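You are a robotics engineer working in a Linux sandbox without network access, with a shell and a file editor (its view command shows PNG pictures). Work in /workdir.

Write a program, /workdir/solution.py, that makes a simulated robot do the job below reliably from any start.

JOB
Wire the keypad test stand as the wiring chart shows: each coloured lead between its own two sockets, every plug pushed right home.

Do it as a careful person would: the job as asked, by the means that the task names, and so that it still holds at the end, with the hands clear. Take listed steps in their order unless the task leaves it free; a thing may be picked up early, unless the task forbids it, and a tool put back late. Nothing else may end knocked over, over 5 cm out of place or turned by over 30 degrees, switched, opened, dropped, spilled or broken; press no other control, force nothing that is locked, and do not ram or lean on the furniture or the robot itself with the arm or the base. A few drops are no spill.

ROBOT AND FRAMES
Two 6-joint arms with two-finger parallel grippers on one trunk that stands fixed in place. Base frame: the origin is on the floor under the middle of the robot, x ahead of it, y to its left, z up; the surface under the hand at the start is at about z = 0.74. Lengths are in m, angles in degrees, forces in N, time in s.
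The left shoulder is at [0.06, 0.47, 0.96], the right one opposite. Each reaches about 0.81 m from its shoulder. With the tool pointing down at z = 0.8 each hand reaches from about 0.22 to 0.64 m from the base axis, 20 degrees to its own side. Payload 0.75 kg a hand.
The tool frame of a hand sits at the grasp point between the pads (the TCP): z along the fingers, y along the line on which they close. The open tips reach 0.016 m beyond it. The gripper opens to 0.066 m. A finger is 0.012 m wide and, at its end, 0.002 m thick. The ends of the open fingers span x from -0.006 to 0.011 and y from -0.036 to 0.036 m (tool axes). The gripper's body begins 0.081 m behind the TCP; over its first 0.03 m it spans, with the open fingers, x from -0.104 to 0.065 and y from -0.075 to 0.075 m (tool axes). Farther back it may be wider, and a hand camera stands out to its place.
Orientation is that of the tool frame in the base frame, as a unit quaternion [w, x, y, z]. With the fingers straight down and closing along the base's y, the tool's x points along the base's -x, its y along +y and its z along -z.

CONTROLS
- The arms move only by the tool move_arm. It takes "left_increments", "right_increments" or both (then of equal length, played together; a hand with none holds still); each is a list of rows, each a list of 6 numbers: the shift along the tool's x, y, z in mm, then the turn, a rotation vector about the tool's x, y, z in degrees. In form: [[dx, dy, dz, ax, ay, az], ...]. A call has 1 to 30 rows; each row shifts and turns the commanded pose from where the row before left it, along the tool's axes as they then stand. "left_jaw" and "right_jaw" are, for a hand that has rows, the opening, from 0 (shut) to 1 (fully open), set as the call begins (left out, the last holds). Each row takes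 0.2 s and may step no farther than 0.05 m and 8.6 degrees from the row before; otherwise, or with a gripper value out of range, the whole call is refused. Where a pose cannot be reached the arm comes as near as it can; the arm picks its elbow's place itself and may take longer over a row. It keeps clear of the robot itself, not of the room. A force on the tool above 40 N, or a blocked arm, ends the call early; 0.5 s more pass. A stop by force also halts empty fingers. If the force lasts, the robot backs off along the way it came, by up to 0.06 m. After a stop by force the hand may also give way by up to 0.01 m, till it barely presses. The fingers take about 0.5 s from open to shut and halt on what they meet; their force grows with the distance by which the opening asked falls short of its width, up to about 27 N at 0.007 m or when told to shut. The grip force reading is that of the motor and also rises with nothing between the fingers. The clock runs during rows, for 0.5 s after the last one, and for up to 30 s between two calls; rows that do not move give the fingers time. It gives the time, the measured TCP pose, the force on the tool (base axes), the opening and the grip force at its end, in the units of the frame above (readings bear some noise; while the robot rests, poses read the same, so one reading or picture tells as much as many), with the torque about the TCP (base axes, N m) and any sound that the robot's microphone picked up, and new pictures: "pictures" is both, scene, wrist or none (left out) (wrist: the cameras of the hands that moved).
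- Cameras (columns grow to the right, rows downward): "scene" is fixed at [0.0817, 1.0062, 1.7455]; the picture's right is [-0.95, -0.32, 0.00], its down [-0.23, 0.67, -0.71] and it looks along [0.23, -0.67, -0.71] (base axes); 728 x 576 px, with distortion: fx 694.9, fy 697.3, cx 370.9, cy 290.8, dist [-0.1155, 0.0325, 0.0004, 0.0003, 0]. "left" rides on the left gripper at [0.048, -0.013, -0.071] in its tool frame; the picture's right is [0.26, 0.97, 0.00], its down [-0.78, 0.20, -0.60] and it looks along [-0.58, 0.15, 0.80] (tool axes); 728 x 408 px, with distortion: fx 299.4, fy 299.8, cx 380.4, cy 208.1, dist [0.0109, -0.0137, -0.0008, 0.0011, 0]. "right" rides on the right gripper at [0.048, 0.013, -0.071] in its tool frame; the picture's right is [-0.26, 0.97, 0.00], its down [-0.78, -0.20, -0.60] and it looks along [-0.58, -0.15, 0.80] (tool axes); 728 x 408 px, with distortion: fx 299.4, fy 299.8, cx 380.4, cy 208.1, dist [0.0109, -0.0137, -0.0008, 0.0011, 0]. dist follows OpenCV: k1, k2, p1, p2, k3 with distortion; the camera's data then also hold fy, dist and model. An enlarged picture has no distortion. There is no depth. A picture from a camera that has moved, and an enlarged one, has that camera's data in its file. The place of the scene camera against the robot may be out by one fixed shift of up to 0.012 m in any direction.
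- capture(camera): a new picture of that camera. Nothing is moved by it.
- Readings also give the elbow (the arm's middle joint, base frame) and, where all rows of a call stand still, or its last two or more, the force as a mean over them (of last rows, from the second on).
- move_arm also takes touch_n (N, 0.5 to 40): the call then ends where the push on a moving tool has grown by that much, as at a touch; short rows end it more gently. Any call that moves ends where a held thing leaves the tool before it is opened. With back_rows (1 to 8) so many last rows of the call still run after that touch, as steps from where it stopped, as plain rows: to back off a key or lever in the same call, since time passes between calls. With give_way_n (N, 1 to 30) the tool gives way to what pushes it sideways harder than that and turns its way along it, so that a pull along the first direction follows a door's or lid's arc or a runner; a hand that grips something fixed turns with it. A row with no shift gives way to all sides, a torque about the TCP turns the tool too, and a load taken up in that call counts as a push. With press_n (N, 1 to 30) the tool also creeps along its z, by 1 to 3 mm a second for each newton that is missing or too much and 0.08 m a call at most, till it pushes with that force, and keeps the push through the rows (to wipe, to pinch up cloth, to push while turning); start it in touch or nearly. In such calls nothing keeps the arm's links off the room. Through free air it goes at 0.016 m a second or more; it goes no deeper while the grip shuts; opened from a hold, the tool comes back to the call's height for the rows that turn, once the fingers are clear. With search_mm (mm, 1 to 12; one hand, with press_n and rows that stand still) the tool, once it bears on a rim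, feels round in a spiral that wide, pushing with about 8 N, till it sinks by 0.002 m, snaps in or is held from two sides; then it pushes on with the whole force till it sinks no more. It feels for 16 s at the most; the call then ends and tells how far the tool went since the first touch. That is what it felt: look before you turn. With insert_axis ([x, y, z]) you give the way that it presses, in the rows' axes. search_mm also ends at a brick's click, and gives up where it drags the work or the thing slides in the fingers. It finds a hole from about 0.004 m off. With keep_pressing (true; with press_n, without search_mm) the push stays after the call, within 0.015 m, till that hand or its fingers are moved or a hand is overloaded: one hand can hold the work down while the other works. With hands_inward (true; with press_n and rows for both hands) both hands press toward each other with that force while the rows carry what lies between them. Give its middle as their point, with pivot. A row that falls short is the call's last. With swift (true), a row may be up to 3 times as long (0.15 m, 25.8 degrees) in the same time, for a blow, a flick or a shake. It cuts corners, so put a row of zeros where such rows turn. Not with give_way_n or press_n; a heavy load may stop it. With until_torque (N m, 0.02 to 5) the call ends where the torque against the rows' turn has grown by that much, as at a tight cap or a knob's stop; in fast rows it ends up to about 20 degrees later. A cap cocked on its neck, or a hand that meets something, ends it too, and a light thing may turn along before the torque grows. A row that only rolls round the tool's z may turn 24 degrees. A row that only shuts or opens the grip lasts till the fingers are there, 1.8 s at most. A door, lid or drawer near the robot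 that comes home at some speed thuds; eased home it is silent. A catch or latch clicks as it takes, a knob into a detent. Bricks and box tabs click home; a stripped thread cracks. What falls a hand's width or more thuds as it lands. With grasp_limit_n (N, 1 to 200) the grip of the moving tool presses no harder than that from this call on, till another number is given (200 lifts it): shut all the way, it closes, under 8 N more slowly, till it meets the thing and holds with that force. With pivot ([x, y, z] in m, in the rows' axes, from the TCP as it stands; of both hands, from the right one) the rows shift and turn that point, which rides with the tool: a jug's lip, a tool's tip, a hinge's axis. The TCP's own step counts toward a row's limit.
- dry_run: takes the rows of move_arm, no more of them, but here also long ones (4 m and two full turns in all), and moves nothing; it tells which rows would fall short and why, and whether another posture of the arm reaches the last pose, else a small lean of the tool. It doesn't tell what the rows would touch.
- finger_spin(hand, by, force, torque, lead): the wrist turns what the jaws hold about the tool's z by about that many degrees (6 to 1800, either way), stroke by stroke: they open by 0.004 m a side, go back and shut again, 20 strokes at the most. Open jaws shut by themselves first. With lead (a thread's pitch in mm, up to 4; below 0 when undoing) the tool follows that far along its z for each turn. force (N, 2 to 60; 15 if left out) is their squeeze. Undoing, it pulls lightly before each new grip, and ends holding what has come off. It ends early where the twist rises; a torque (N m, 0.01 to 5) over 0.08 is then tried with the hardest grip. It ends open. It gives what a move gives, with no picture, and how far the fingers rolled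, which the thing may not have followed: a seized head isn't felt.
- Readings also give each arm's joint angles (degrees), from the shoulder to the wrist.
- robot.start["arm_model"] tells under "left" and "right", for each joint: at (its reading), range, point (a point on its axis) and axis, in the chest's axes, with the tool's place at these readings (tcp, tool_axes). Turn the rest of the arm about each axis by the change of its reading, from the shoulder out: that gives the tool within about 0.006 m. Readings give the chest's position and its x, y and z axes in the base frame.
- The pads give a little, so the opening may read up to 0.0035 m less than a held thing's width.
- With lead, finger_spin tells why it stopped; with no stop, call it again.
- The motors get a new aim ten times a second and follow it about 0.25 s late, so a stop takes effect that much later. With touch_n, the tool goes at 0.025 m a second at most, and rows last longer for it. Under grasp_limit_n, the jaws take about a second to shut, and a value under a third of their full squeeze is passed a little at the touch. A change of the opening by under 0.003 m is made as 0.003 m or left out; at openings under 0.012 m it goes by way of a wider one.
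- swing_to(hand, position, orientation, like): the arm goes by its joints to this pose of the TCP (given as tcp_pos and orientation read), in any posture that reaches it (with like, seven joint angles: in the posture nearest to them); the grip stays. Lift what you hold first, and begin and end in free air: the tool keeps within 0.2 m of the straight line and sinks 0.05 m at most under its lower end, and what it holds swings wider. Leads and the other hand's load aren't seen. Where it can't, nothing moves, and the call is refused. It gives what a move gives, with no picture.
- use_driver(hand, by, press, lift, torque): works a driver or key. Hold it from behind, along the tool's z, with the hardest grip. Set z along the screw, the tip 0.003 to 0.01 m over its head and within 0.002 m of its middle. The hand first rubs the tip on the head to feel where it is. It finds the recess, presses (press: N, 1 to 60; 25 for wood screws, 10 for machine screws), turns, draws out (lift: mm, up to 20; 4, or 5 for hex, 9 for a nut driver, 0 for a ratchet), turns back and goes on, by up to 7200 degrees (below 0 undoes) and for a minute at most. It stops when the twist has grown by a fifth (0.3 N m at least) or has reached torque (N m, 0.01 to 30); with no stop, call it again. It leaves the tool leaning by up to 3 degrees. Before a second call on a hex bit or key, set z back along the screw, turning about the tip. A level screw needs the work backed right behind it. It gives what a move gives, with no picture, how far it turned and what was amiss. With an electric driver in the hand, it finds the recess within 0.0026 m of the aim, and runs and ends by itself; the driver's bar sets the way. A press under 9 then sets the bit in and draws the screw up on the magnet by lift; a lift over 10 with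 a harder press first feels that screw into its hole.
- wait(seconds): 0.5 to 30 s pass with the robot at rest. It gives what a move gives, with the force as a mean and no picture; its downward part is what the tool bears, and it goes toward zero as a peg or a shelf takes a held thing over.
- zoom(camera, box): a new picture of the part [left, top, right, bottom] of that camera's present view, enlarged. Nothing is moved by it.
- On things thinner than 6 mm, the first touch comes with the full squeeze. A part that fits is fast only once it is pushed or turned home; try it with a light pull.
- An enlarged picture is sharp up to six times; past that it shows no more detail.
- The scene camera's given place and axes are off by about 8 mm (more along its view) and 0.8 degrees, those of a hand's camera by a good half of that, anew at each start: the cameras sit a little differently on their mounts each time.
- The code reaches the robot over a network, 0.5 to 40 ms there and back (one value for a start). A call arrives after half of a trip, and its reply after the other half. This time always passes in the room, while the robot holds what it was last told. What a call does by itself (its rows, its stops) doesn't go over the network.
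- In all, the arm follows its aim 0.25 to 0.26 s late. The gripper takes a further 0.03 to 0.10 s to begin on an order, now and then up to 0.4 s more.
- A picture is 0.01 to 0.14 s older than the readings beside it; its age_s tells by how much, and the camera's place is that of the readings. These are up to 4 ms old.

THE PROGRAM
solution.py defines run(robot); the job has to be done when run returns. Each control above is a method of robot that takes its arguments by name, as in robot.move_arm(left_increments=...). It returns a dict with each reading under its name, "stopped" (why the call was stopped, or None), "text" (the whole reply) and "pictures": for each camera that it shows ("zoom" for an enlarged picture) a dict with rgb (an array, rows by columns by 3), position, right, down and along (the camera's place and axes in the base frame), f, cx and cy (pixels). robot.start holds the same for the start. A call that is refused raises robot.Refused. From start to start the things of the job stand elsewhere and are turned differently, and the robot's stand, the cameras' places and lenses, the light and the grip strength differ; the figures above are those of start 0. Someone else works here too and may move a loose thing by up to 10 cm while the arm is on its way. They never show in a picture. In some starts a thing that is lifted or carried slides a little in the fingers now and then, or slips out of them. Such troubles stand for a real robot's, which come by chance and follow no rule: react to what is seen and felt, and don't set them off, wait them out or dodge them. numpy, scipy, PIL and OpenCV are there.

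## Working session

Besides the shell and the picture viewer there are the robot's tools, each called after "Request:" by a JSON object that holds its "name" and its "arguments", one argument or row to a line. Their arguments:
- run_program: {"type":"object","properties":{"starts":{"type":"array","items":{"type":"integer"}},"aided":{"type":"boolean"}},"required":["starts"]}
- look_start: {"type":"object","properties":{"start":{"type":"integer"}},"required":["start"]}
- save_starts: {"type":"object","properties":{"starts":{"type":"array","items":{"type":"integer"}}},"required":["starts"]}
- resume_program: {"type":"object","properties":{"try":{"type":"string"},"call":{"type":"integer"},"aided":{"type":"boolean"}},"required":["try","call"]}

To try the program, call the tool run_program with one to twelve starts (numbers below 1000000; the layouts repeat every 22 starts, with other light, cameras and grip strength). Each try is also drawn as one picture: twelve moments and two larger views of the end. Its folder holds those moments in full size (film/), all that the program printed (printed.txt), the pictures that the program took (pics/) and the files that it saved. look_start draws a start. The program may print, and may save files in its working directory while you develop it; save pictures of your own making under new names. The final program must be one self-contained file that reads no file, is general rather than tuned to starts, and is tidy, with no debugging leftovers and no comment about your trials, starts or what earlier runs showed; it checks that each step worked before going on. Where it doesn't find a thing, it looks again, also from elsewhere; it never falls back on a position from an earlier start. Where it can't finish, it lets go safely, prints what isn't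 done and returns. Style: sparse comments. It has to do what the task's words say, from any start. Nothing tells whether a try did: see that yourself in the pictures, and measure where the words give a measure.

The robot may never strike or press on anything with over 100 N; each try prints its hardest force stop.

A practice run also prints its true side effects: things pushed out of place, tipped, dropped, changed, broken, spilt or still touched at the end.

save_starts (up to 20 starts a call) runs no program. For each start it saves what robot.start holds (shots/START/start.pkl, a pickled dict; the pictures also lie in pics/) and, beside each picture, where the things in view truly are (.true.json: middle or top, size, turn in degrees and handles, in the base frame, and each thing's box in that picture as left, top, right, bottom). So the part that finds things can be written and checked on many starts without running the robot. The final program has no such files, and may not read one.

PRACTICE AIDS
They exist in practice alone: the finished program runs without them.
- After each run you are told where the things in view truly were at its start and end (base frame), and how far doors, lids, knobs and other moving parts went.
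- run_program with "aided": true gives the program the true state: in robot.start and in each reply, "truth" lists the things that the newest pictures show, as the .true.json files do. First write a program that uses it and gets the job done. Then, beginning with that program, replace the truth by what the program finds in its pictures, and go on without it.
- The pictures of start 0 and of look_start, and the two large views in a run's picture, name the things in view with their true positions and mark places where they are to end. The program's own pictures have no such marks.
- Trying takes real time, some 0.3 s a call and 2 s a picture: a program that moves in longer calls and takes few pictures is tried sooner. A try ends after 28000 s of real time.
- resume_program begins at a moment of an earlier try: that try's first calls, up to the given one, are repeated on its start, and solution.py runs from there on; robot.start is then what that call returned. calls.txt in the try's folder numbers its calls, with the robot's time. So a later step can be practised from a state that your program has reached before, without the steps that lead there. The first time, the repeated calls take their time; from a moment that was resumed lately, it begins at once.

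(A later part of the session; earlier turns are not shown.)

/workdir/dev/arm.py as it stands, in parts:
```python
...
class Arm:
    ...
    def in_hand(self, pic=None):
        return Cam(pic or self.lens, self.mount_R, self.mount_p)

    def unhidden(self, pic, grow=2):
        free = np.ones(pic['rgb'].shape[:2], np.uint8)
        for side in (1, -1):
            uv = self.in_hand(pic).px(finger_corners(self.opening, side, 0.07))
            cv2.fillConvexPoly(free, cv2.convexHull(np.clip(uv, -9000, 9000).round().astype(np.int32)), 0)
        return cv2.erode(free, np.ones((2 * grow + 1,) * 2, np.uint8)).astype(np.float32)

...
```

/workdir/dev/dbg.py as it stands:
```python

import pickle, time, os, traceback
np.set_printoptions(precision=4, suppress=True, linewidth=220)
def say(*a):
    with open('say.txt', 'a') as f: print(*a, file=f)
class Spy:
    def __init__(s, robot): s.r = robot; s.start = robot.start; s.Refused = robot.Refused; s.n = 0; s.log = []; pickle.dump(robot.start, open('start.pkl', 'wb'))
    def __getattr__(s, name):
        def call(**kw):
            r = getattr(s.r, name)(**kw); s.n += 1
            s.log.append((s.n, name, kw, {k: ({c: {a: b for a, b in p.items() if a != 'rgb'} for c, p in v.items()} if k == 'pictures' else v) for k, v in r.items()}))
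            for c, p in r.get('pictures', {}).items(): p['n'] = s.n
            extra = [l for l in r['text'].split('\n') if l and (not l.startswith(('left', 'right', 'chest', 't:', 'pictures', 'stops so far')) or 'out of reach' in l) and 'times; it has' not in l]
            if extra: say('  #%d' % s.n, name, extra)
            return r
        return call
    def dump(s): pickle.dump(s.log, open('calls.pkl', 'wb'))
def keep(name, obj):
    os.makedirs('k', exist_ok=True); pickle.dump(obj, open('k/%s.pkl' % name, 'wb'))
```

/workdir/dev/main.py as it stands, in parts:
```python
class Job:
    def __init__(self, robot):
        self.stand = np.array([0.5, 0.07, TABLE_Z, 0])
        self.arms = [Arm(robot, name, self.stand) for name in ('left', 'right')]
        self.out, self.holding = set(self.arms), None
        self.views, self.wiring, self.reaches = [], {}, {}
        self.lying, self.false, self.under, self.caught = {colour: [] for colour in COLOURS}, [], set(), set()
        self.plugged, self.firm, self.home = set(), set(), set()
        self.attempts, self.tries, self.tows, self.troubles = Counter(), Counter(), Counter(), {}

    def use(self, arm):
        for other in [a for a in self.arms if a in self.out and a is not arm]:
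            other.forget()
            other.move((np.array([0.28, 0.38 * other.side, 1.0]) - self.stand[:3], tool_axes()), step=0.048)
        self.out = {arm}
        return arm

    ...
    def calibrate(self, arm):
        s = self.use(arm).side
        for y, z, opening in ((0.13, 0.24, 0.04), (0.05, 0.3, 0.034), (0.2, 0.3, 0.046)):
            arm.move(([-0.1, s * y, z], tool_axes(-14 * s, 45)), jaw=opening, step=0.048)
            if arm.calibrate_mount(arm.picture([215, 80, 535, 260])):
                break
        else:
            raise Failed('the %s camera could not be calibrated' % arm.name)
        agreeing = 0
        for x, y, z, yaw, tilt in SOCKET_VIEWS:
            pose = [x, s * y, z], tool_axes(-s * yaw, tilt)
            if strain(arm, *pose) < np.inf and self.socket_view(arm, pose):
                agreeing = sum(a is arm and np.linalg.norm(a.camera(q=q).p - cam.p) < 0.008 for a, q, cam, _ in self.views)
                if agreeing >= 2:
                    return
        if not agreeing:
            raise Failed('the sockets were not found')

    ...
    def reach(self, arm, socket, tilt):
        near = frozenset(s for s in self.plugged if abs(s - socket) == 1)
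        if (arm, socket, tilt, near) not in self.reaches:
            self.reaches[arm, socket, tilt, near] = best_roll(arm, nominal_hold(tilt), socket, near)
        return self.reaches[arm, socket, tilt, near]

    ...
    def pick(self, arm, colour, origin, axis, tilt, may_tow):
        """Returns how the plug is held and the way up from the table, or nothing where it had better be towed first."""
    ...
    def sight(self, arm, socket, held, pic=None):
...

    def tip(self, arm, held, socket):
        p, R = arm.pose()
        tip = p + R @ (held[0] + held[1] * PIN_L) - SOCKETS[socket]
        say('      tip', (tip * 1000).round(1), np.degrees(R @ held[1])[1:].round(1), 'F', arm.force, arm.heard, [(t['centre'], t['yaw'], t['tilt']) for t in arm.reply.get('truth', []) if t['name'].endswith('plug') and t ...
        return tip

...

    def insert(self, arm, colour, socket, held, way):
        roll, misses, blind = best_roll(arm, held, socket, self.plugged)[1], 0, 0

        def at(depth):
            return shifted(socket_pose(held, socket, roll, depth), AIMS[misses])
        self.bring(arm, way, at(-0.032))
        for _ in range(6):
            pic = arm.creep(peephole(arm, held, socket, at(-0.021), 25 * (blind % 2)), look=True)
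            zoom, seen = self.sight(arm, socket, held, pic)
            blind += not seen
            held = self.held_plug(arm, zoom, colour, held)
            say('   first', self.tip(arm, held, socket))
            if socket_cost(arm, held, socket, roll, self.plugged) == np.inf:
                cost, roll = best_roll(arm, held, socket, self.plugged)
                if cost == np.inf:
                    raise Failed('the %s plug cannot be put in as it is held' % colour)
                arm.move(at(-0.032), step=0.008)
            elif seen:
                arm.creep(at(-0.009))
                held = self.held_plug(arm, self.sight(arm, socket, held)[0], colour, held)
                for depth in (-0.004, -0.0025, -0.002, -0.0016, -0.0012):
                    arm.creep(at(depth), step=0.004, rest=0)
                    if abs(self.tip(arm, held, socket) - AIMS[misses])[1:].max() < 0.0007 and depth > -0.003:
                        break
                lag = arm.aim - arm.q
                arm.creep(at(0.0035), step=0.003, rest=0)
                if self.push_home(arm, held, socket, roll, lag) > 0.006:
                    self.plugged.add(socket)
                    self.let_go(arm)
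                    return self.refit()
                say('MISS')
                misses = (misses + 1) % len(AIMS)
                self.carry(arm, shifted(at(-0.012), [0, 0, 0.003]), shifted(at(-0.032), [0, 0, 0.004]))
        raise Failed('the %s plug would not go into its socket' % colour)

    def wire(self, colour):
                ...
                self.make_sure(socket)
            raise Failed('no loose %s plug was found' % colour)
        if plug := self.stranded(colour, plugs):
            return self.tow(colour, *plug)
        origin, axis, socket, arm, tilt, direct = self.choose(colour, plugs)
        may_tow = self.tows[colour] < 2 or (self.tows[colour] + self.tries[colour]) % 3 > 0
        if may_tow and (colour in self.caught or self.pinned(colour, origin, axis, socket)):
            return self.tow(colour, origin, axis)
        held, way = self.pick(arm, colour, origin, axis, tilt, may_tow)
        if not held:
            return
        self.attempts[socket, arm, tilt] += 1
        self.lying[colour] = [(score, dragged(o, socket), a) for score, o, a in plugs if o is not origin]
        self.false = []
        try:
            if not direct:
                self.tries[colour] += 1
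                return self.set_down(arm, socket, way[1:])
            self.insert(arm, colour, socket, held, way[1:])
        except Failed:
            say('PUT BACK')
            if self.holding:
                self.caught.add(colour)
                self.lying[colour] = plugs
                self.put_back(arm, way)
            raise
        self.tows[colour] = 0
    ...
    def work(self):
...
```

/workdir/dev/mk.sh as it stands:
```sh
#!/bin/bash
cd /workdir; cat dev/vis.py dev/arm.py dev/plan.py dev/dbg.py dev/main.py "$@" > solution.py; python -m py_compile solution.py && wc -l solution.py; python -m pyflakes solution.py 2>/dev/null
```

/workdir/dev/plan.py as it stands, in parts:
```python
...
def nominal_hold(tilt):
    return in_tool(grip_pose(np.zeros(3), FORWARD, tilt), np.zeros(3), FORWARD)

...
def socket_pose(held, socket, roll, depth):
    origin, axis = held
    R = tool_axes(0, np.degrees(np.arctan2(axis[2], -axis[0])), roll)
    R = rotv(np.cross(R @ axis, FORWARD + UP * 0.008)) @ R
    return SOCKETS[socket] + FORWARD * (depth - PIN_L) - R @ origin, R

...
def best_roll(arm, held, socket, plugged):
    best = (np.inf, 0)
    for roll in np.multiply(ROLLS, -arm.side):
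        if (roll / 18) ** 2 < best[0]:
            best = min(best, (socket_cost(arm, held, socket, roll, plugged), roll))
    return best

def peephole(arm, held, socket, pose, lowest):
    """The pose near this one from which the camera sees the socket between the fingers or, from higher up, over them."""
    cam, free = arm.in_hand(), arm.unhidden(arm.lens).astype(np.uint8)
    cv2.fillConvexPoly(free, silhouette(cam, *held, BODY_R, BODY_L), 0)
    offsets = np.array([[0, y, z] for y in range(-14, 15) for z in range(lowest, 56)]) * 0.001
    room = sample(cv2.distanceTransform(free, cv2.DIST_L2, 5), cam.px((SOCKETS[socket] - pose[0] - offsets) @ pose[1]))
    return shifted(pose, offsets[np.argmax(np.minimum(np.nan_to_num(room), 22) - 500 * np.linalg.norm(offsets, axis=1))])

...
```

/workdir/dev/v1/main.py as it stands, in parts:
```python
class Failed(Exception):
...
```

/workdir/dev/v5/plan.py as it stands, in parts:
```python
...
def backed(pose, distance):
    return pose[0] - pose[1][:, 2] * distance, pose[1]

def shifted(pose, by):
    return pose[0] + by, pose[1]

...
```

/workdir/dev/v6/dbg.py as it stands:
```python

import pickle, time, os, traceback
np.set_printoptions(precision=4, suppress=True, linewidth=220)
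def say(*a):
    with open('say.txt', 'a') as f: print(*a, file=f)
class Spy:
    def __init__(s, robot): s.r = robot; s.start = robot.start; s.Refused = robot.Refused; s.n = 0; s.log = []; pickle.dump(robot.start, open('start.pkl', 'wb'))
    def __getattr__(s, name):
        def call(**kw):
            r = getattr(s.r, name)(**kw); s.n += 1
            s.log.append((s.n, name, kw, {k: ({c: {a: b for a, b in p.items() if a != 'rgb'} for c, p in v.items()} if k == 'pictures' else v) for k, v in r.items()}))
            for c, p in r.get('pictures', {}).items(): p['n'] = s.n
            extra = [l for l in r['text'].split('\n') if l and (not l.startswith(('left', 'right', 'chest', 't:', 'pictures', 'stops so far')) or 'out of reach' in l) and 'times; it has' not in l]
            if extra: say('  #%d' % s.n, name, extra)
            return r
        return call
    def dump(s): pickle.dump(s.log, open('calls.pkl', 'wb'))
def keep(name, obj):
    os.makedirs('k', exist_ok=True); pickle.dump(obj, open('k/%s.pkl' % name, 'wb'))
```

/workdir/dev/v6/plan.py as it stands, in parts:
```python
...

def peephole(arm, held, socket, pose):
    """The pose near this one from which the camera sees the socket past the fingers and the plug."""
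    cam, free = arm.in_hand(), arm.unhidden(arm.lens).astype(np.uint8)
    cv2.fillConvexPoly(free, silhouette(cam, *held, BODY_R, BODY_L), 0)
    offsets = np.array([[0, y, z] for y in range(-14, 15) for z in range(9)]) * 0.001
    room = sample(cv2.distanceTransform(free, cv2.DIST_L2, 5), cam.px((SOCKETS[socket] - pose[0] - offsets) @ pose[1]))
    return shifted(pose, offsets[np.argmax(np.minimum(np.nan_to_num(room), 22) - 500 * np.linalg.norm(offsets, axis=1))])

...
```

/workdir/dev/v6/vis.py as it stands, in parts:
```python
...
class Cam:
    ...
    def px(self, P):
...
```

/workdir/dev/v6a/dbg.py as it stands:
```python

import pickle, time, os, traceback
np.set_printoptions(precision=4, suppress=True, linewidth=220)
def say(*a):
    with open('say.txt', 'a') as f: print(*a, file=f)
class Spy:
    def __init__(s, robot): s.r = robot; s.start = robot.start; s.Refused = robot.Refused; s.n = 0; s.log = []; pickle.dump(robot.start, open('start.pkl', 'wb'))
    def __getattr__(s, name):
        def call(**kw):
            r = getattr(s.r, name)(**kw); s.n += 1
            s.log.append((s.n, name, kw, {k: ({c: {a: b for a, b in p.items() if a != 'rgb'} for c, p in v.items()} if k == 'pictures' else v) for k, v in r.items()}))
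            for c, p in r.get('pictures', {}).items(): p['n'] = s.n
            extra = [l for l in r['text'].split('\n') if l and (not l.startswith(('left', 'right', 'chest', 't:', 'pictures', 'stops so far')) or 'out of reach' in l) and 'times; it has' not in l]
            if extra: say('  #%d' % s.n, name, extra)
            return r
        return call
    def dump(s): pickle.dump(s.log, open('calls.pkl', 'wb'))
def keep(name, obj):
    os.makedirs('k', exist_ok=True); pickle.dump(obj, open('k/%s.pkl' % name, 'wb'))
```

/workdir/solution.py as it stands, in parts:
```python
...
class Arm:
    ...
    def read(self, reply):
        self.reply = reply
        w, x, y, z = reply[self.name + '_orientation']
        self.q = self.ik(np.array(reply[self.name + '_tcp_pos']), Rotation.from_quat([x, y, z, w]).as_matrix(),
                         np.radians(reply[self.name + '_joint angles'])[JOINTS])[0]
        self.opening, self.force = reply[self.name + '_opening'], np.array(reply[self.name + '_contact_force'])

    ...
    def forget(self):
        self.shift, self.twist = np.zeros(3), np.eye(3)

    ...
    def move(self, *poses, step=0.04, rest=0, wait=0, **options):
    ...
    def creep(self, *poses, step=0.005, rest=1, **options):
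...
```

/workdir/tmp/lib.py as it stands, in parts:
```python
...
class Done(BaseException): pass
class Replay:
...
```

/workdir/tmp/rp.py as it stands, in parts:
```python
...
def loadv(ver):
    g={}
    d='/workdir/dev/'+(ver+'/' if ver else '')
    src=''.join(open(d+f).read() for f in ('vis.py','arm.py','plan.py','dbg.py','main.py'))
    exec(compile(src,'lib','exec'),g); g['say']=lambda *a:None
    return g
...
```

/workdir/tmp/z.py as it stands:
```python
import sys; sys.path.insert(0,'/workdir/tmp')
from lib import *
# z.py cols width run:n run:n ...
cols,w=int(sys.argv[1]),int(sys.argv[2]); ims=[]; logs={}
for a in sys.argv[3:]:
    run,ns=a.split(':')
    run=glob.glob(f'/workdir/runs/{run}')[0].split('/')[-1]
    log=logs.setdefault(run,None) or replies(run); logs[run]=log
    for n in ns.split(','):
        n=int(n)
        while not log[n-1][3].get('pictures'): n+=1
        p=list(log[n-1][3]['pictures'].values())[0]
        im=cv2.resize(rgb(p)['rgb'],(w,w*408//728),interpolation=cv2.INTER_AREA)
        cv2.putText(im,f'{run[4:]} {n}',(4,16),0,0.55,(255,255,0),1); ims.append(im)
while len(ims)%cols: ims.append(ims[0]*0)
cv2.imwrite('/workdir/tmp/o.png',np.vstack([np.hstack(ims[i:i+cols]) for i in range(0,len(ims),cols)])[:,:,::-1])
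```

```bash
cd /workdir && python tmp/sum.py 021; sed -n 70,130p runs/021_start56/say.txt | cut -c1-220; grep -h "CORR near" runs/021_start59/say.txt runs/021_start60/say.txt
```

```text
021_start56 X yelgre:gre | red03/65 PUTBACK !!red would not go into its socket | red03/115 TOW | red03/132 PUTBACK !!red would not go into its socket | red03/184 TOW | red03/201 PUTBACK !!red would not go into its socket | red03/251 TOW | yel78/270 p22x6 | yel7/322 p21x5 | blu69/377 p24x7 | blu6/436 slide35 empty !!blue was missed | blu6/451 slide07 b p21x5 | gre24/502 PUTBACK !!green would not go into its socket | gre24/553 TOW | gre24/570 PUTBACK !!green would not go into its socket | gre24/620 TOW | gre24/637 PUTBACK !!green would not go into its socket | gre24/687 TOW | bla15/704 PUTBACK !!black would not go into its socket | bla15/758 TOW !!black cord cannot be taken | bla15/767 TOW !!black cord cannot be taken | ZeroDivisionError: division by zero | DONE [] Counter({'red': 4, 'green': 4, ' 

021_start59 X redgre:gre | red03/62 p22x6 | red3/115 p21x5 | gre24/159 p22x6 | gre4/214 MISS p24x10 | bla15/299 TOW | bla15/315 slide35 p24x7 | bla5/370 p21x5 | yel78/420 p21x5 | yel8/471 b p22x6 | blu69/526 MISS b p21x7 | blu6/604 SET | blu6/621 p22x6 | che/679 | DONE [0, 1, 2, 3, 4, 5, 6, 7, 8, 9] Coun 

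021_start60 X yelblu:blu | red03/62 p24x9 | red3/124 p22x6 | gre24/177 p24x9 | gre4/234 p21x5 | bla15/287 TOW | bla15/303 MISS p24x11 | bla5/392 slide14 b p21x5 | yel78/445 p21x5 | yel7/497 p21x5 | blu69/548 b p26x10 | blu9/623 p24x7 | che/682 | DONE [0, 1, 2, 3, 4, 5, 6, 7, 8, 9] Coun 

   plugs red [(1.25, [-0.113, 0.214], 0)]
   lying Fit(count=np.int64(182), share=np.float64(0.9578947368421052), origin=array([-0.0973,  0.2138,  0.0046]), axis=array([ 0.9989, -0.0439, -0.0185]))
   pick [-0.0973  0.2138  0.0046] [ 0.999 -0.044 -0.018] ahead 0.000 0.028 crowd 0.00 -> 0.00
left t 49.0 creep 4 mm [-0.5 -0.1 -0.3] F [-1.7  0.7  0.8] open 0.028
left t 50.1 creep 3 mm [-1.2  0.1  0.7] F [-3.1  1.6  2.6] open 0.028
   closed 0.0115 32.9 [-0.4854  0.0322 -0.0374]
left t 53.2 move 8 q [ 33.  25. 113. -20.  28.  54.] mm [ 0.7 -0.9  2.4] F [-1.6  1.   1.4] open 0.0115
left t 55.3 creep 7 mm [-0.8 -0.  -4.2] F [-0.7 -1.  -2.1] open 0.0115
   shift [  0. -12.  12.] 0.45 0
   held [-16.6521  -0.      16.0118] [-0.9615 -0.      0.275 ] -> [-17.6776  -0.0588  15.9209] [-0.9676 -0.0041  0.2525] 72 0.86
      tip [-21.    0.2  21.3] [-0.1  1.1] F [-0.7 -1.  -2.1]  []
   first [-0.021   0.0002  0.0213]
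left t 57.6 creep 6 mm [ 1.5 -0.5  2.8] F [-1.4  1.3  0.9] open 0.0115
   shift [ 0.  10.  -2.8] 0.54 0
   held [-17.6776  -0.0588  15.9209] [-0.9676 -0.0041  0.2525] -> [-17.7435  -0.0351  15.9834] [-0.9683 -0.0043  0.2496] 70 0.86
      tip [-19.2  -0.1   3.1] [0.1 1. ] F [-1.4  1.3  0.9]  []
   first [-0.0192 -0.0001  0.0031]
left t 59.9 creep 6 mm [-0.4  0.6 -2.7] F [-0.6 -1.1 -1.8] open 0.0115
   shift [ 0.   5.6 -7.6] 0.44 0
   held [-17.7435  -0.0351  15.9834] [-0.9683 -0.0043  0.2496] -> [-17.7786  -0.0548  15.9483] [-0.9688 -0.0054  0.2477] 75 0.86
      tip [-21.5   0.9  21.9] [0.1 0.2] F [-0.6 -1.1 -1.8]  []
   first [-0.0215  0.0009  0.0219]
left t 62.4 creep 7 mm [ 0.9 -0.   2.9] F [ 0.6 -0.3  1.3] open 0.0115
   shift [ 0.   9.6 -3.6] 0.54 0
   held [-17.7786  -0.0548  15.9483] [-0.9688 -0.0054  0.2477] -> [-17.7657  -0.0125  15.9898] [-0.9684 -0.0037  0.2493] 70 0.85
      tip [-20.1   0.2   3.4] [-0.1  0.9] F [ 0.6 -0.3  1.3]  []
   first [-0.0201  0.0002  0.0034]
left t 64.9 creep 7 mm [-1.1 -0.3 -2.1] F [-0.1  0.5 -2.7] open 0.0115
   shift [ 0.  -7.6 -7.6] 0.44 0
   held [-17.7657  -0.0125  15.9898] [-0.9684 -0.0037  0.2493] -> [-17.6491  -0.0326  15.9442] [-0.9673 -0.0029  0.2538] 72 0.84
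      tip [-22.1   0.2  22.6] [ 0.4 -0.2] F [-0.1  0.5 -2.7]  []
   first [-0.0221  0.0002  0.0226]
left t 68.1 creep 8 mm [ 0.2 -2.   2.6] F [1.  0.1 0.9] open 0.0115
   shift [ 0.  10.8 -5.6] 0.57 5
   held [-17.6491  -0.0326  15.9442] [-0.9673 -0.0029  0.2538] -> [-17.7154   0.0103  15.9232] [-0.9682 -0.0026  0.2502] 68 0.87
      tip [-20.6  -2.1   3.1] [-0.6  1.3] F [1.  0.1 0.9]  []
   first [-0.0206 -0.0021  0.0031]
PUT BACK
left t 70.2 move 6 q [ 40.  16. 122. -19.  32.  58.] mm [ 1.6 -0.4  0.4] F [ 2.9 -1.4 -1.5] open 0.0115
left t 71.3 move 3 q [ 39.  24. 120. -22.  25.  60.] mm [ 1.  -0.6  1.5] F [-1.7  1.7  1.3] open 0.0115
left t 72.6 creep 4 mm [-0.1  0.1 -0.2] F [ 0.6 -1.4  1. ] open 0.0115
left t 75.0 move 8 q [ 40.  11. 120. -17.  38.  55.] mm [-0.8  1.  -0.7] F [-0.3  0.4 -1.4] open 0.0245
TROUBLE the red plug would not go into its socket 
left t 76.5 move 5 q [ 41.   5. 119. -15.  45.  54.] mm [ 0.4  1.6 -3.1] F [ 0.4 -0.6 -1. ] open 0.0245

===== red [0, 3] call 52
left t 78.0 move 4 q [36. 18. 86.  7. 87. 41.] mm [1.1 0.1 1.5] F [-2.6  1.9  0. ] open 0.066
   plugs red [(1.24, [-0.114, 0.219], -10), (1.07, [-0.119, 0.132], -15)]
   options [(0.58, [-0.098, 0.216], 0, 'left', 10, True), (4.39, [-0.098, 0.216], 3, 'left', 15, True), (4.7, [-0.103, 0.128], 0, 'left', 10, True), (0.97, [-0.103, 0.128], 3, 'left', 15, True)]
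left t 80.5 move 2 q [ 35.   5. 105.   7.  81.  38.] mm [ 0.4 -1.6 -1. ] F [ 2.2 -2.5 -0.2] open 0.066
   plugs red [(1.25, [-0.114, 0.221], -10)]
   TOW [-0.097  0.218  0.006] cover 0 call 54 (np.float64(1.27), 'left', array([-0.15 ,  0.227,  0.002]), -10, 8, array([-0.2  ,  0.227,  0.017]), array([-0.147,  0.223,  0.006]), -4)
left t 88.3 move 6 q [ 39.  15. 124.  -9.  34.  40.] mm [-1.1 -1.7  1.6] F [0.6 0.4 1.1] open 0.04
   cord -0.006000000000000007 0.93338734
left t 89.5 creep 3 mm [1.4 0.5 0.9] F [-1.3  1.8  0.6] open 0.018
left t 90.6 creep 3 mm [ 0.5  0.  -0.5] F [-1.8  1.7  0.8] open 0.018
   closed 0.0022 32.9 [ 1.0084 -0.411  -0.9683]
left t 93.2 move 6 q [ 44.  13. 131. -12.  30.  54.] mm [ 1.5 -1.1  2.9] F [ 2.2 -1.4 -1.7] open 0.0022
left t 94.2 move 2 q [ 44.  17. 132. -13.  26.  57.] mm [-0.6 -0.9  1.7] F [ 0.3 -1.3  0.7] open 0.0022
left t 95.3 creep 3 mm [ 0.1  1.  -1.9] F [ 0.5 -0.4  2.2] open 0.0022
left t 97.6 move 8 q [ 45.   3. 130. -11.  41.  54.] mm [0.2 3.5 0.3] F [-0.6  0.5 -1.5] open 0.0243
   CORR near [-0.12  0.18  0.4 ]
   CORR near [-0.88  0.03  0.7 ]
   CORR near [0.09 0.26 0.42]
   CORR near [-0.66 -0.07  0.4 ]
   CORR near [-0.38  0.13  0.55]
   CORR near [-0.64 -0.19  1.21]
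   CORR near [-0.76 -0.23  0.9 ]
   CORR near [-0.35 -0.04  0.32]
   CORR near [1.07 0.24 0.41]
   CORR near [ 1.32 -0.2  -0.68]
   CORR near [ 1.44 -0.05 -0.42]
   CORR near [-0.48  0.23 -0.27]
   CORR near [-0.86  0.06 -0.54]
   CORR near [-0.25  0.63 -0.75]
   CORR near [-1.06 -0.15 -0.14]
   CORR near [-0.5   0.26 -0.43]
   CORR near [-0.19  0.64 -0.23]
   CORR near [-1.29 -0.44  0.21]
   CORR near [ 0.72  0.01 -0.61]
   CORR near [ 0.58  0.51 -0.24]
   CORR near [ 0.69  0.17 -0.03]
   CORR near [ 0.74  0.09 -0.62]
```

```bash
cd /workdir && cat > tmp/peep.py <<'E'
import sys; sys.path.insert(0,'/workdir/tmp')
from rp import *
def first(run,ver,name):
    g=loadv(ver); r=Replay(run); r.dump=lambda:None
    job=g['Job'](r); S=g['SOCKETS']; out=[]
    orig=g['peephole']
    def ph(arm,held,socket,pose,*a):
        if arm.name==name:
            out.append((g,arm,held,socket,pose)); raise Done()
        return orig(arm,held,socket,pose,*a)
    g['peephole']=ph
    try: job.work()
    except Done: pass
    return out[0]
if __name__=='__main__':
  np.set_printoptions(linewidth=250)
  for a in sys.argv[2:]:
    g,arm,held,socket,pose=first(a.split(':')[0],sys.argv[1],a.split(':')[1])
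    cam, free = arm.in_hand(), arm.unhidden(arm.lens).astype(np.uint8)
    cv2.fillConvexPoly(free, g['silhouette'](cam, *held, g['BODY_R'], g['BODY_L']), 0)
    D=cv2.distanceTransform(free, cv2.DIST_L2, 5)
    for dx in (0,0.008):
      print(a,dx); print('   ',np.arange(-40,41,4))
      for z in range(0,70,6):
        offsets = np.array([[dx, y, z/1000] for y in np.arange(-40,41,4)/1000])
        print('%3d'%z,np.nan_to_num(g['sample'](D, cam.px((g['SOCKETS'][socket] - pose[0] - offsets) @ pose[1]))).astype(int).clip(0,99)+0*np.arange(-40,41,4))
E
python tmp/peep.py v6 020_start56:left | sed 's/\[ *\|\]/ /g' | awk '{for(i=1;i<=NF;i++) printf "%4s",$i; print ""}'; python tmp/z.py 2 728 021_start56:36,38 021_start59:36,38
```

```text
020_start56:left   0
 -40 -36 -32 -28 -24 -20 -16 -12  -8  -4   0   4   8  12  16  20  24  28  32  36  40
   0   0   0   0   0   1   8   0   0   0   0   0   0   0   0   0   0   0   0   0   0   0
   6   0   0   0   0   1   8   1   0   0   0   0   0   0   0   0   0   0   0   0   0   0
  12   0   0   0   0   0   7   2   0   0   0   0   0   0   0   0   0   0   0   0   0   0
  18   0   0   0   0   0   6   3   0   0   0   0   0   0   0   0   0   0   0   0   0   0
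  24   0   0   0   0   0   4   0   0   0   0   0   0   0   0   0   0   0   0   0   0   0
  30   0   0   0   0   0   0   0   0   0   0   0   0   0   0   0   0   0   0   0   0   4
  36   0   0   0   0   0   0   0   0   0   0   0   0   0   0   0   0   0   0   2   6  11
  42   0   0   0   0   0   0   0   0   0   0   0   0   0   0   0   0   0   4   8  13  18
  48   0   0   0   0   0   0   0   0   0   0   0   0   0   0   0   1   6  10  15  19  23
  54   0   0   0   0   0   0   0   0   0   0   0   0   0   0   3   8  12  16  21  25  30
  60   0   0   0   0   0   0   0   0   0   0   0   0   1   5  10  14  18  22  27  31  35
  66   0   0   0   0   0   0   0   0   0   0   0   3   7  11  15  19  23  28  32  36  41
020_start56:left0.008
 -40 -36 -32 -28 -24 -20 -16 -12  -8  -4   0   4   8  12  16  20  24  28  32  36  40
   0   0   0   0   0   0   3   6   0   0   0   0   0   0   0   0   0   0   0   0   0   0
   6   0   0   0   0   0   2   7   0   0   0   0   0   0   0   0   0   0   0   0   0   0
  12   0   0   0   0   0   1   7   0   0   0   0   0   0   0   0   0   0   0   0   0   0
  18   0   0   0   0   0   0   2   0   0   0   0   0   0   0   0   0   0   0   0   0   0
  24   0   0   0   0   0   0   0   0   0   0   0   0   0   0   0   0   0   0   0   1   6
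  30   0   0   0   0   0   0   0   0   0   0   0   0   0   0   0   0   0   0   4   9  14
  36   0   0   0   0   0   0   0   0   0   0   0   0   0   0   0   0   1   6  11  15  20
  42   0   0   0   0   0   0   0   0   0   0   0   0   0   0   0   3   8  12  17  22  27
  48   0   0   0   0   0   0   0   0   0   0   0   0   0   1   5  10  14  19  24  29  33
  54   0   0   0   0   0   0   0   0   0   0   0   0   3   7  12  16  21  25  30  34  39
  60   2   0   0   0   0   0   0   0   0   0   1   5   9  13  18  22  26  31  35  40  45
  66   6   1   0   0   0   0   0   0   0   4   7  11  15  20  24  28  32  37  41  45  50
```

View /workdir/tmp/o.png

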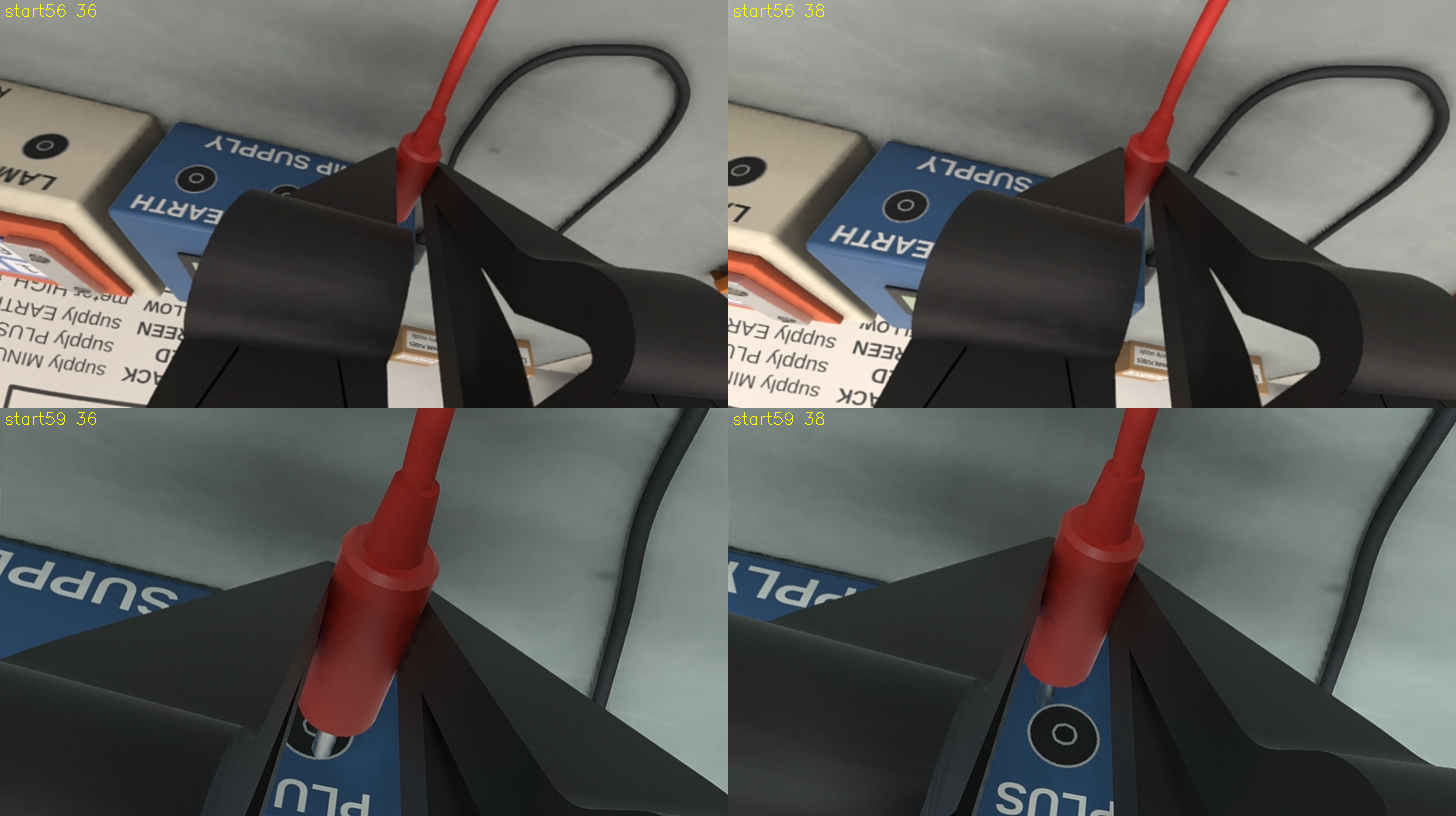

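```bash
cd /workdir && python - <<'E'
p='dev/plan.py'; s=open(p).read()
s=s.replace('''def peephole(arm, held, socket, pose, lowest):
    """The pose near this one from which the camera sees the socket between the fingers or, from higher up, over them."""''','''def peephole(arm, held, socket, pose):
    """The pose near this one from which the camera sees the socket past the fingers and the plug."""''')
s=s.replace("for z in range(lowest, 56)]) * 0.001","for z in range(9)]) * 0.001")
open(p,'w').write(s)
p='dev/main.py'; s=open(p).read()
s=s.replace("""    def insert(self, arm, colour, socket, held, way):
        roll, misses, blind = best_roll(arm, held, socket, self.plugged)[1], 0, 0
""","""    def insert(self, arm, colour, socket, held, way, rehearsed):
        roll, misses = best_roll(arm, held, socket, self.plugged)[1], 0
""")
s=s.replace("""        for _ in range(6):
            pic = arm.creep(peephole(arm, held, socket, at(-0.021), 25 * (blind % 2)), look=True)
            zoom, seen = self.sight(arm, socket, held, pic)
            blind += not seen
""","""        arm.shift, arm.twist = rehearsed or (arm.shift, arm.twist)
        for aside in (0, 0, 0.004, -0.004, 0, 0.007):
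            pic = arm.creep(shifted(peephole(arm, held, socket, at(-0.021)), [0, aside, 0]), look=True)
            zoom, seen = self.sight(arm, socket, held, pic)
""")
s=s.replace("            elif seen:\n","            elif seen or rehearsed:\n")
s=s.replace("""        raise Failed('the %s plug would not go into its socket' % colour)
""","""        self.blinkered.add(arm)
        raise Failed('the %s plug would not go into its socket' % colour)
""")
s=s.replace("""    def tip(self, arm, held, socket):
""","""    def rehearse(self, arm, socket, tilt):
        \"\"\"Measures the hand's error at a socket beforehand, for a camera that cannot see between the closed fingers.\"\"\"
        held = nominal_hold(tilt)
        pose = socket_pose(held, socket, self.reach(arm, socket, tilt)[1], -0.012)
        self.use(arm).forget()
        arm.move(backed(pose, 0.08), backed(pose, 0.02), jaw=0.032)
        seen = self.sight(arm, socket, held, arm.creep(backed(pose, 0.008), look=True))[1]
        error = arm.shift, arm.twist
        arm.forget()
        arm.move(backed(pose, 0.08))
        return error if seen else None

    def tip(self, arm, held, socket):
""")
s=s.replace("""        held, way = self.pick(arm, colour, origin, axis, tilt, may_tow)
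""","""        rehearsed = self.rehearse(arm, socket, tilt) if direct and arm in self.blinkered else None
        held, way = self.pick(arm, colour, origin, axis, tilt, may_tow)
""")
s=s.replace("self.insert(arm, colour, socket, held, way[1:])","self.insert(arm, colour, socket, held, way[1:], rehearsed)")
s=s.replace("self.out, self.holding = set(self.arms), None","self.out, self.blinkered, self.holding = set(self.arms), set(), None")
s=s.replace("""            raise Failed('the %s camera could not be calibrated' % arm.name)
""","""            raise Failed('the %s camera could not be calibrated' % arm.name)
        if abs(arm.mount_p[1]) > 0.019:
            self.blinkered.add(arm)
""")
open(p,'w').write(s)
E
bash dev/mk.sh; sed -i 's/abs(arm.mount_p\[1\]) > 0.019/abs(arm.mount_p[1]) > 0.0/' solution.py; grep -n "blinkered\|mount_p\[1\]" solution.py; mkdir -p dev/v7t && cp dev/{vis,arm,plan,dbg,main}.py dev/v7t/ && sed -i 's/abs(arm.mount_p\[1\]) > 0.019/abs(arm.mount_p[1]) > 0.0/' dev/v7t/main.py
```

```text
1603 solution.py
892:        self.out, self.blinkered, self.holding = set(self.arms), set(), None
958:        if abs(arm.mount_p[1]) > 0.0:
959:            self.blinkered.add(arm)
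1449:        self.blinkered.add(arm)
1465:        rehearsed = self.rehearse(arm, socket, tilt) if direct and arm in self.blinkered else None
```

Request:
{"name": "run_program", "arguments": {
  "starts": [56,61,63]
}}

```text
start 56: the program ran to its end; ended at 465 s after 376 calls; force stops 0; side effects: none; picture: runs/022_start56/film.png
truly, at the start (base frame, m): black test lead middle [0.47, 0.353, 0.743]; black plug middle [0.569, 0.409, 0.746], turned -84.0 degrees; black plug middle [0.578, 0.319, 0.746], turned -84.0 degrees; red test lead middle [0.286, 0.209, 0.743]; red plug middle [0.392, 0.25, 0.746], turned -92.0 degrees; red plug middle [0.389, 0.16, 0.746], turned -92.0 degrees; green test lead middle [0.3, 0.027, 0.743]; green plug middle [0.41, 0.057, 0.746], turned -98.0 degrees; green plug middle [0.397, -0.031, 0.746], turned -99.0 degrees; yellow test lead middle [0.271, -0.026, 0.744]; yellow plug middle [0.377, 0.015, 0.746], turned -89.0 degrees; yellow plug middle [0.375, -0.072, 0.746], turned -94.0 degrees; blue test lead middle [0.241, -0.132, 0.742]; blue plug middle [0.355, -0.128, 0.746], turned -111.0 degrees; blue plug middle [0.323, -0.211, 0.746], turned -111.0 degrees; red test weight middle [0.33, 0.525, 0.748], turned -90.0 degrees
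truly, at the end (base frame, m): black test lead middle [0.424, 0.12, 0.771]; black plug middle [0.49, 0.225, 0.776], turned -89.0 degrees; black plug middle [0.49, 0.035, 0.776], turned -91.0 degrees; red test lead middle [0.411, 0.159, 0.77]; red plug middle [0.49, 0.267, 0.776], turned -89.0 degrees; red plug middle [0.49, 0.119, 0.776], turned -90.0 degrees; green test lead middle [0.387, 0.134, 0.773]; green plug middle [0.49, 0.183, 0.776], turned -90.0 degrees; green plug middle [0.49, 0.077, 0.776], turned -90.0 degrees; yellow test lead middle [0.387, -0.084, 0.758]; yellow plug middle [0.491, -0.049, 0.776], turned -90.0 degrees; yellow plug middle [0.49, -0.113, 0.776], turned -90.0 degrees; blue test lead middle [0.391, -0.081, 0.759]; blue plug middle [0.49, -0.007, 0.776], turned -90.0 degrees; blue plug middle [0.49, -0.155, 0.776], turned -90.0 degrees; blue test weight middle [0.41, 0.56, 0.75], turned -90.0 degrees

start 61: the program ran to its end; ended at 425 s after 338 calls; force stops 0; side effects: none; picture: runs/022_start61/film.png
truly, at the start (base frame, m): black test lead middle [0.365, 0.378, 0.743]; black plug middle [0.441, 0.463, 0.746], turned -65.0 degrees; black plug middle [0.479, 0.382, 0.746], turned -65.0 degrees; red test lead middle [0.265, 0.188, 0.743]; red plug middle [0.339, 0.275, 0.746], turned -63.0 degrees; red plug middle [0.379, 0.195, 0.746], turned -63.0 degrees; green test lead middle [0.243, 0.035, 0.743]; green plug middle [0.333, 0.103, 0.746], turned -76.0 degrees; green plug middle [0.355, 0.016, 0.746], turned -76.0 degrees; yellow test lead middle [0.29, -0.004, 0.744]; yellow plug middle [0.387, 0.057, 0.746], turned -81.0 degrees; yellow plug middle [0.4, -0.032, 0.746], turned -81.0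 degrees; blue test lead middle [0.293, -0.266, 0.743]; blue plug middle [0.389, -0.205, 0.746], turned -81.0 degrees; blue plug middle [0.404, -0.294, 0.746], turned -81.0 degrees; red test weight middle [0.28, 0.575, 0.748], turned -90.0 degrees
truly, at the end (base frame, m): black test lead middle [0.354, 0.186, 0.768]; black plug middle [0.44, 0.086, 0.776], turned -91.0 degrees; black plug middle [0.44, 0.275, 0.776], turned -89.0 degrees; red test lead middle [0.341, 0.24, 0.758]; red plug middle [0.44, 0.317, 0.776], turned -90.0 degrees; red plug middle [0.44, 0.169, 0.776], turned -90.0 degrees; green test lead middle [0.339, 0.168, 0.759]; green plug middle [0.44, 0.233, 0.776], turned -90.0 degrees; green plug middle [0.44, 0.127, 0.776], turned -90.0 degrees; yellow test lead middle [0.337, -0.033, 0.758]; yellow plug middle [0.44, 0.001, 0.776], turned -90.0 degrees; yellow plug middle [0.44, -0.063, 0.776], turned -90.0 degrees; blue test lead middle [0.339, -0.032, 0.762]; blue plug middle [0.439, 0.043, 0.776], turned -90.0 degrees; blue plug middle [0.44, -0.105, 0.776], turned -90.0 degrees; red test weight middle [0.28, 0.575, 0.748], turned -90.0 degrees

start 63: the program ran to its end; ended at 416 s after 332 calls; force stops 0; side effects: none; picture: runs/022_start63/film.png
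truly, at the start (base frame, m): black test lead middle [0.373, 0.409, 0.743]; black plug middle [0.464, 0.478, 0.746], turned -76.0 degrees; black plug middle [0.486, 0.391, 0.746], turned -76.0 degrees; red test lead middle [0.253, 0.266, 0.743]; red plug middle [0.367, 0.266, 0.746], turned -113.0 degrees; red plug middle [0.332, 0.184, 0.746], turned -113.0 degrees; green test lead middle [0.283, 0.025, 0.743]; green plug middle [0.351, 0.116, 0.746], turned -61.0 degrees; green plug middle [0.396, 0.037, 0.746], turned -61.0 degrees; yellow test lead middle [0.252, -0.139, 0.743]; yellow plug middle [0.309, -0.04, 0.746], turned -53.0 degrees; yellow plug middle [0.363, -0.112, 0.746], turned -53.0 degrees; blue test lead middle [0.315, -0.324, 0.743]; blue plug middle [0.374, -0.227, 0.746], turned -55.0 degrees; blue plug middle [0.427, -0.3, 0.746], turned -55.0 degrees; red test weight middle [0.28, 0.575, 0.748], turned -90.0 degrees
truly, at the end (base frame, m): black test lead middle [0.354, 0.185, 0.767]; black plug middle [0.44, 0.085, 0.776], turned -90.0 degrees; black plug middle [0.44, 0.275, 0.776], turned -89.0 degrees; red test lead middle [0.341, 0.244, 0.758]; red plug middle [0.44, 0.317, 0.776], turned -90.0 degrees; green test lead middle [0.34, 0.167, 0.759]; green plug middle [0.44, 0.127, 0.776], turned -90.0 degrees; yellow test lead middle [0.337, -0.034, 0.758]; yellow plug middle [0.44, 0.001, 0.776], turned -90.0 degrees; yellow plug middle [0.44, -0.063, 0.776], turned -90.0 degrees; blue test lead middle [0.34, -0.032, 0.763]; blue plug middle [0.44, 0.043, 0.776], turned -90.0 degrees; blue plug middle [0.44, -0.105, 0.776], turned -89.0 degrees; red test weight middle [0.28, 0.575, 0.748], turned -90.0 degrees; blue test weight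 middle [0.36, 0.61, 0.75], turned -90.0 degrees; yellow test weight middle [0.28, 0.645, 0.754], turned -90.0 degrees
```

```bash
cd /workdir && python tmp/sum.py 022; for s in 56 61 63; do echo $s; grep -h "CORR\|=====\|MISS" runs/022_start$s/say.txt | sed 's/   CORR//; s/call.*//; s/  */ /g' | tr '\n' ' ' | sed 's/=====/\n/g'; echo; done
```

```text
022_start56 X yelgre:gre | red03/65 p21x5 | red3/112 p21x5 | bla15/165 p24x8 | bla5/228 TOW | bla5/252 b p24x7 | blu69/311 p21x5 | blu6/361 slide35 !!blue was missed | blu6/381 b p21x5 | yel78/431 slide07 b p28x12 | yel7/502 p19x4 | gre24/549 p24x7 | gre4/601 slide-21 MISS p22x9 | che/684 | DONE [0, 1, 2, 3, 4, 5, 6, 7, 8, 9] Coun 

022_start61 X yelgre:gre | red03/62 p24x8 | red0/116 p24x8 | yel78/170 p19x4 | yel7/218 p19x4 | gre24/269 p21x5 | gre4/317 p24x8 | bla15/374 TOW | bla15/390 p24x8 | bla5/444 p21x5 | blu69/498 b p24x8 | blu9/561 p24x7 | che/618 | DONE [0, 1, 2, 3, 4, 5, 6, 7, 8, 9] Coun 

022_start63 red03/59 p22x6 | red3/110 p28x12 | gre24/179 p19x4 | gre4/226 p24x8 | bla15/281 TOW | bla15/297 p21x5 | bla5/346 p21x5 | yel78/395 p21x5 | yel7/449 b p21x5 | blu69/504 b p24x7 | blu9/562 p21x5 | che/613 | DONE [0, 1, 2, 3, 4, 5, 6, 7, 8, 9] Coun 

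56

 red [0, 3]   wide [-0.9 2.59 1.78] 
 red [3]   wide [ 0.6 0.86 -0.06] 
 black [1, 5]   wide [0.07 0.86 1.02] 
 black [5]  
 black [5]   wide [1.49 0.23 0.23] 
 blue [6, 9]   wide [ 1.18 -0.07 -0.5 ]  wide [ 0.11 0.1 -0.2 ]  near [ 1.01 -0.67 -0.54] 
 blue [6]   wide [ 0.29 -0.28 -0.37] 
 blue [6]   wide [ 0.27 -0.74 -0.33]  wide [ 0.73 -0.13 0.12]  near [0.71 0.02 0.13] 
 yellow [7, 8]   wide [0.41 0.02 0.07]  wide [ 0.29 0.03 -0.26]  near [ 1.1 -0.3 -0.43] 
 yellow [7]   wide [ 0.36 -0.31 -0.1 ]  wide [ 0.42 -0.1 -0.07]  near [ 0.65 -0.19 -0.15] 
 green [2, 4]   wide [0.22 0.4 0.24] 
 green [4]   wide [ 0.09 0.87 -0.49] MISS 
 check  
61

 red [0, 3]   wide [ 2.1 -2.73 2.76]  wide [-0. -0.18 -0.04] 
 red [0]   wide [ 3.9 -0.18 3.19]  wide [-0.03 0.25 0.02] 
 yellow [7, 8]   wide [1.62 0.94 0.1 ]  wide [ 0.58 -0.14 -0.19]  near [ 1.41 -0.41 -0.46] 
 yellow [7]   wide [ 0.43 0.14 -0.59]  wide [1.76 0.37 1.02] 
 green [2, 4]   wide [ 1.01 -0.33 2.17]  wide [0.55 0.13 0.21] 
 green [4]   wide [ 0.66 -0.08 0.57]  wide [ 0.56 -0.02 -0.18] 
 black [1, 5]  
 black [1, 5]   wide [ 1.04 -0.38 2.14]  wide [0.33 0.1 0.21] 
 black [5]   wide [ 0.45 -0.25 0.12]  wide [ 0.69 -0.24 0.13] 
 blue [6, 9]   wide [ 0.52 0.22 -0.3 ]  wide [ 1.29 0.07 -0.25]  near [ 0.98 -0.09 -0.09] 
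 blue [9]   wide [ 1.23 0.4 -0.73]  wide [ 0.55 -0.36 0.16]  near [ 1.11 -0.31 -0.61] 
 check  
63

 red [0, 3]   wide [ 2.89 -3.88 2.85]  wide [ 0.33 0.63 -0.03]  near [-0.18 -0.89 0.23] 
 red [3]   wide [ 0.45 -0.04 1.03]  wide [ 0.12 -0.41 0.07]  near [-0.25 -0.51 0.85] 
 green [2, 4]   wide [ 0.46 -0.2 1.07]  wide [-0.7 -0.21 0.04]  near [-0.06 -0.3 0.43] 
 green [4]   wide [0.27 0.18 0.4 ]  wide [ 0.28 0.25 -0.43]  near [-0.48 -0.8 1.1 ] 
 black [1, 5]  
 black [1, 5]   wide [ 0.16 -0.67 1.64]  wide [ 0.1 -0.33 0.1 ]  near [-0.33 -0.43 0.3 ] 
 black [5]   wide [ 0.68 -0.2 -0.25]  wide [ 0.29 -0.3 0.46]  near [-0.87 -0.27 0.98] 
 yellow [7, 8]   wide [-0.42 0.31 -0.96]  wide [-1.07 0.02 1.11]  near [ 0.36 0.01 -0.37] 
 yellow [7]   wide [-0.52 0.48 -1.12]  wide [-0.2 0.09 0.38] 
 blue [6, 9]   wide [-1.8 0.25 -0.5 ]  wide [-0.1 -0.16 0.2 ]  near [-0.09 0.45 -0.29] 
 blue [9]   wide [ 0.55 0.82 -0.44]  wide [-0.36 0.2 1.01]  near [ 0.23 -0.16 -0.17] 
 check  
```

```bash
cd /workdir && sed -n 361,381p runs/022_start56/say.txt | cut -c1-250; echo; python tmp/sum.py 020 | grep -E "start(57|54|46|47|40)"
```

```text
===== blue [6] call 186
right t 243.0 move 4 q [46. 25. 77. 10. 89. 45.] mm [-0.5 -1.6 -1.8] F [-0.7  0.2 -2.4] open 0.066
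   plugs blue [(1.15, [-0.123, -0.123], 15)]
   options [(0.85, [-0.107, -0.119], 6, 'right', 20, True)]
right t 245.5 move 7 q [ 53.  48.  67. -15.  47.  62.] mm [-1.  -1.9  0.6] F [-2.1 -3.4  0.3] open 0.032
right t 246.8 creep 3 mm [0.7 0.9 0.3] F [-2.3 -3.1  1.2] open 0.032
   shift [0.  0.4 0.4] 0.98 92
   CORR wide [ 0.29 -0.28 -0.37]
right t 248.0 move 2 q [ 54.  40.  72. -15.  50.  63.] mm [-1.4  0.5 -4.9] F [ 2.6  4.1 -0.6] open 0.032
right t 249.7 move 5 q [ 57.  30. 100. -23.  37.  58.] mm [-0.9  0.2  0.7] F [-2.6 -3.1  1.5] open 0.04
   plugs blue [(1.14, [-0.124, -0.123], 15)]
   lying Fit(count=np.int64(134), share=np.float64(0.9436619718309859), origin=array([-0.109 , -0.1184,  0.0055]), axis=array([ 0.9663,  0.2572, -0.0061]))
   pick [-0.109  -0.1184  0.0055] [ 0.966  0.257 -0.006] ahead 0.035 0.028 crowd 0.96 -> 0.00
right t 251.8 creep 6 mm [-1.6  0.3  0.6] F [-2.1 -2.6  1. ] open 0.028
right t 254.4 creep 10 mm [ 1.8  0.3 -0.5] F [ 3.   3.4 -0.3] open 0.028
right t 255.3 creep 2 mm [-1.1  0.3  1.3] F [-1.8 -2.8  1.7] open 0.028
   closed 0.0147 33.0 [-0.2764  1.6097  1.0211]
TROUBLE the blue plug was missed 
right t 263.3 move 8 q [ 57.  26.  97. -20.  45.  55.] mm [ 0.1  0.6 -2.5] F [ 0.7  0.3 -1.1] open 0.0248

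===== blue [6] call 198

020_start40 X blared:red | X yelblu:yel | blu69/66 p21x5 | blu6/108 slide35 b p22x6 | yel78/154 p22x6 | yel8/198 p24x7 | bla15/244 p21x5 | bla5/289 slide-28 p24x8 | red03/344 TOW | red03/360 p19x4 | red0/400 p22x6 | gre24/444 slide-21 PUTBACK RESY !!another cord hangs on green plug | gre24/475 RESY TOW | gre24/493 p19x4 | gre4/533 slide-28 empty !!green was missed | gre4/561 p21x5 | che/606 REGRIP b REGRIP b p28x28 | DONE [0, 1, 2, 3, 4, 5, 6, 7, 8, 9] Coun 
020_start46 yel78/59 p19x4 | yel8/100 p19x4 | blu69/140 TOW | gre24/156 p24x8 | gre4/205 p21x5 | blu69/249 b p21x5 | blu9/293 p22x6 | red03/339 p24x7 | red3/388 p19x4 | bla15/428 p21x5 | bla5/476 !!black does not lie as it was seen | bla5/486 !!black does not lie as it was seen | bla5/510 !!no loose black was found | bla5/550 b p22x6 | che/606 | DONE [0, 1, 2, 3, 4, 5, 6, 7, 8, 9] Coun 
020_start47 X blared:red | X yelgre:gre | yel78/65 b p21x5 | yel8/108 slide14 b p22x6 | gre24/160 p24x7 | gre2/210 p21x5 | blu69/255 p19x4 | blu6/296 SET | blu6/313 b p24x8 | bla15/362 p21x5 | bla5/404 slide-14 p24x7 | red03/451 p22x6 | red0/497 slide-07 b PUTBACK !!stopped in row 4 (left hand): arm was blocke | red0/537 TOW | red0/554 p21x5 | che/596 | DONE [0, 1, 2, 3, 4, 5, 6, 7, 8, 9] Coun 
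020_start54 X yelgre:gre | red03/62 p21x5 | red0/105 p24x8 | bla15/153 p24x8 | bla5/201 p21x5 | yel78/249 slide14 p22x6 | yel7/301 slide-28 MISS p22x9 | gre24/376 p22x6 | gre2/430 TOW | gre2/451 TOW empty empty empty !!green cord was missed | gre2/477 STOP(the force on the t) PUTBACK RESY !!stopped in row 13 (left hand): force on tool | gre2/499 TOW | gre2/518 slide-07 p21x5 | blu69/561 b p21x5 | blu9/605 p21x5 | che/649 | DONE [0, 1, 2, 3, 4, 5, 6, 7, 8, 9] Coun 
020_start57 red03/59 p22x6 | red0/103 slide-07 TOW empty empty empty !!red cord was missed | red0/128 slide-28 p21x5 | gre24/171 p21x5 | gre4/213 p19x4 | bla15/255 slide-14 TOW | bla15/276 !!black does not lie as it was seen | bla15/286 p21x5 | bla5/332 slide07 p21x5 | yel78/387 b p21x5 | yel8/436 b p24x7 | blu69/492 p21x5 | blu6/538 b p22x6 | che/590 | DONE [0, 1, 2, 3, 4, 5, 6, 7, 8, 9] Coun 
```

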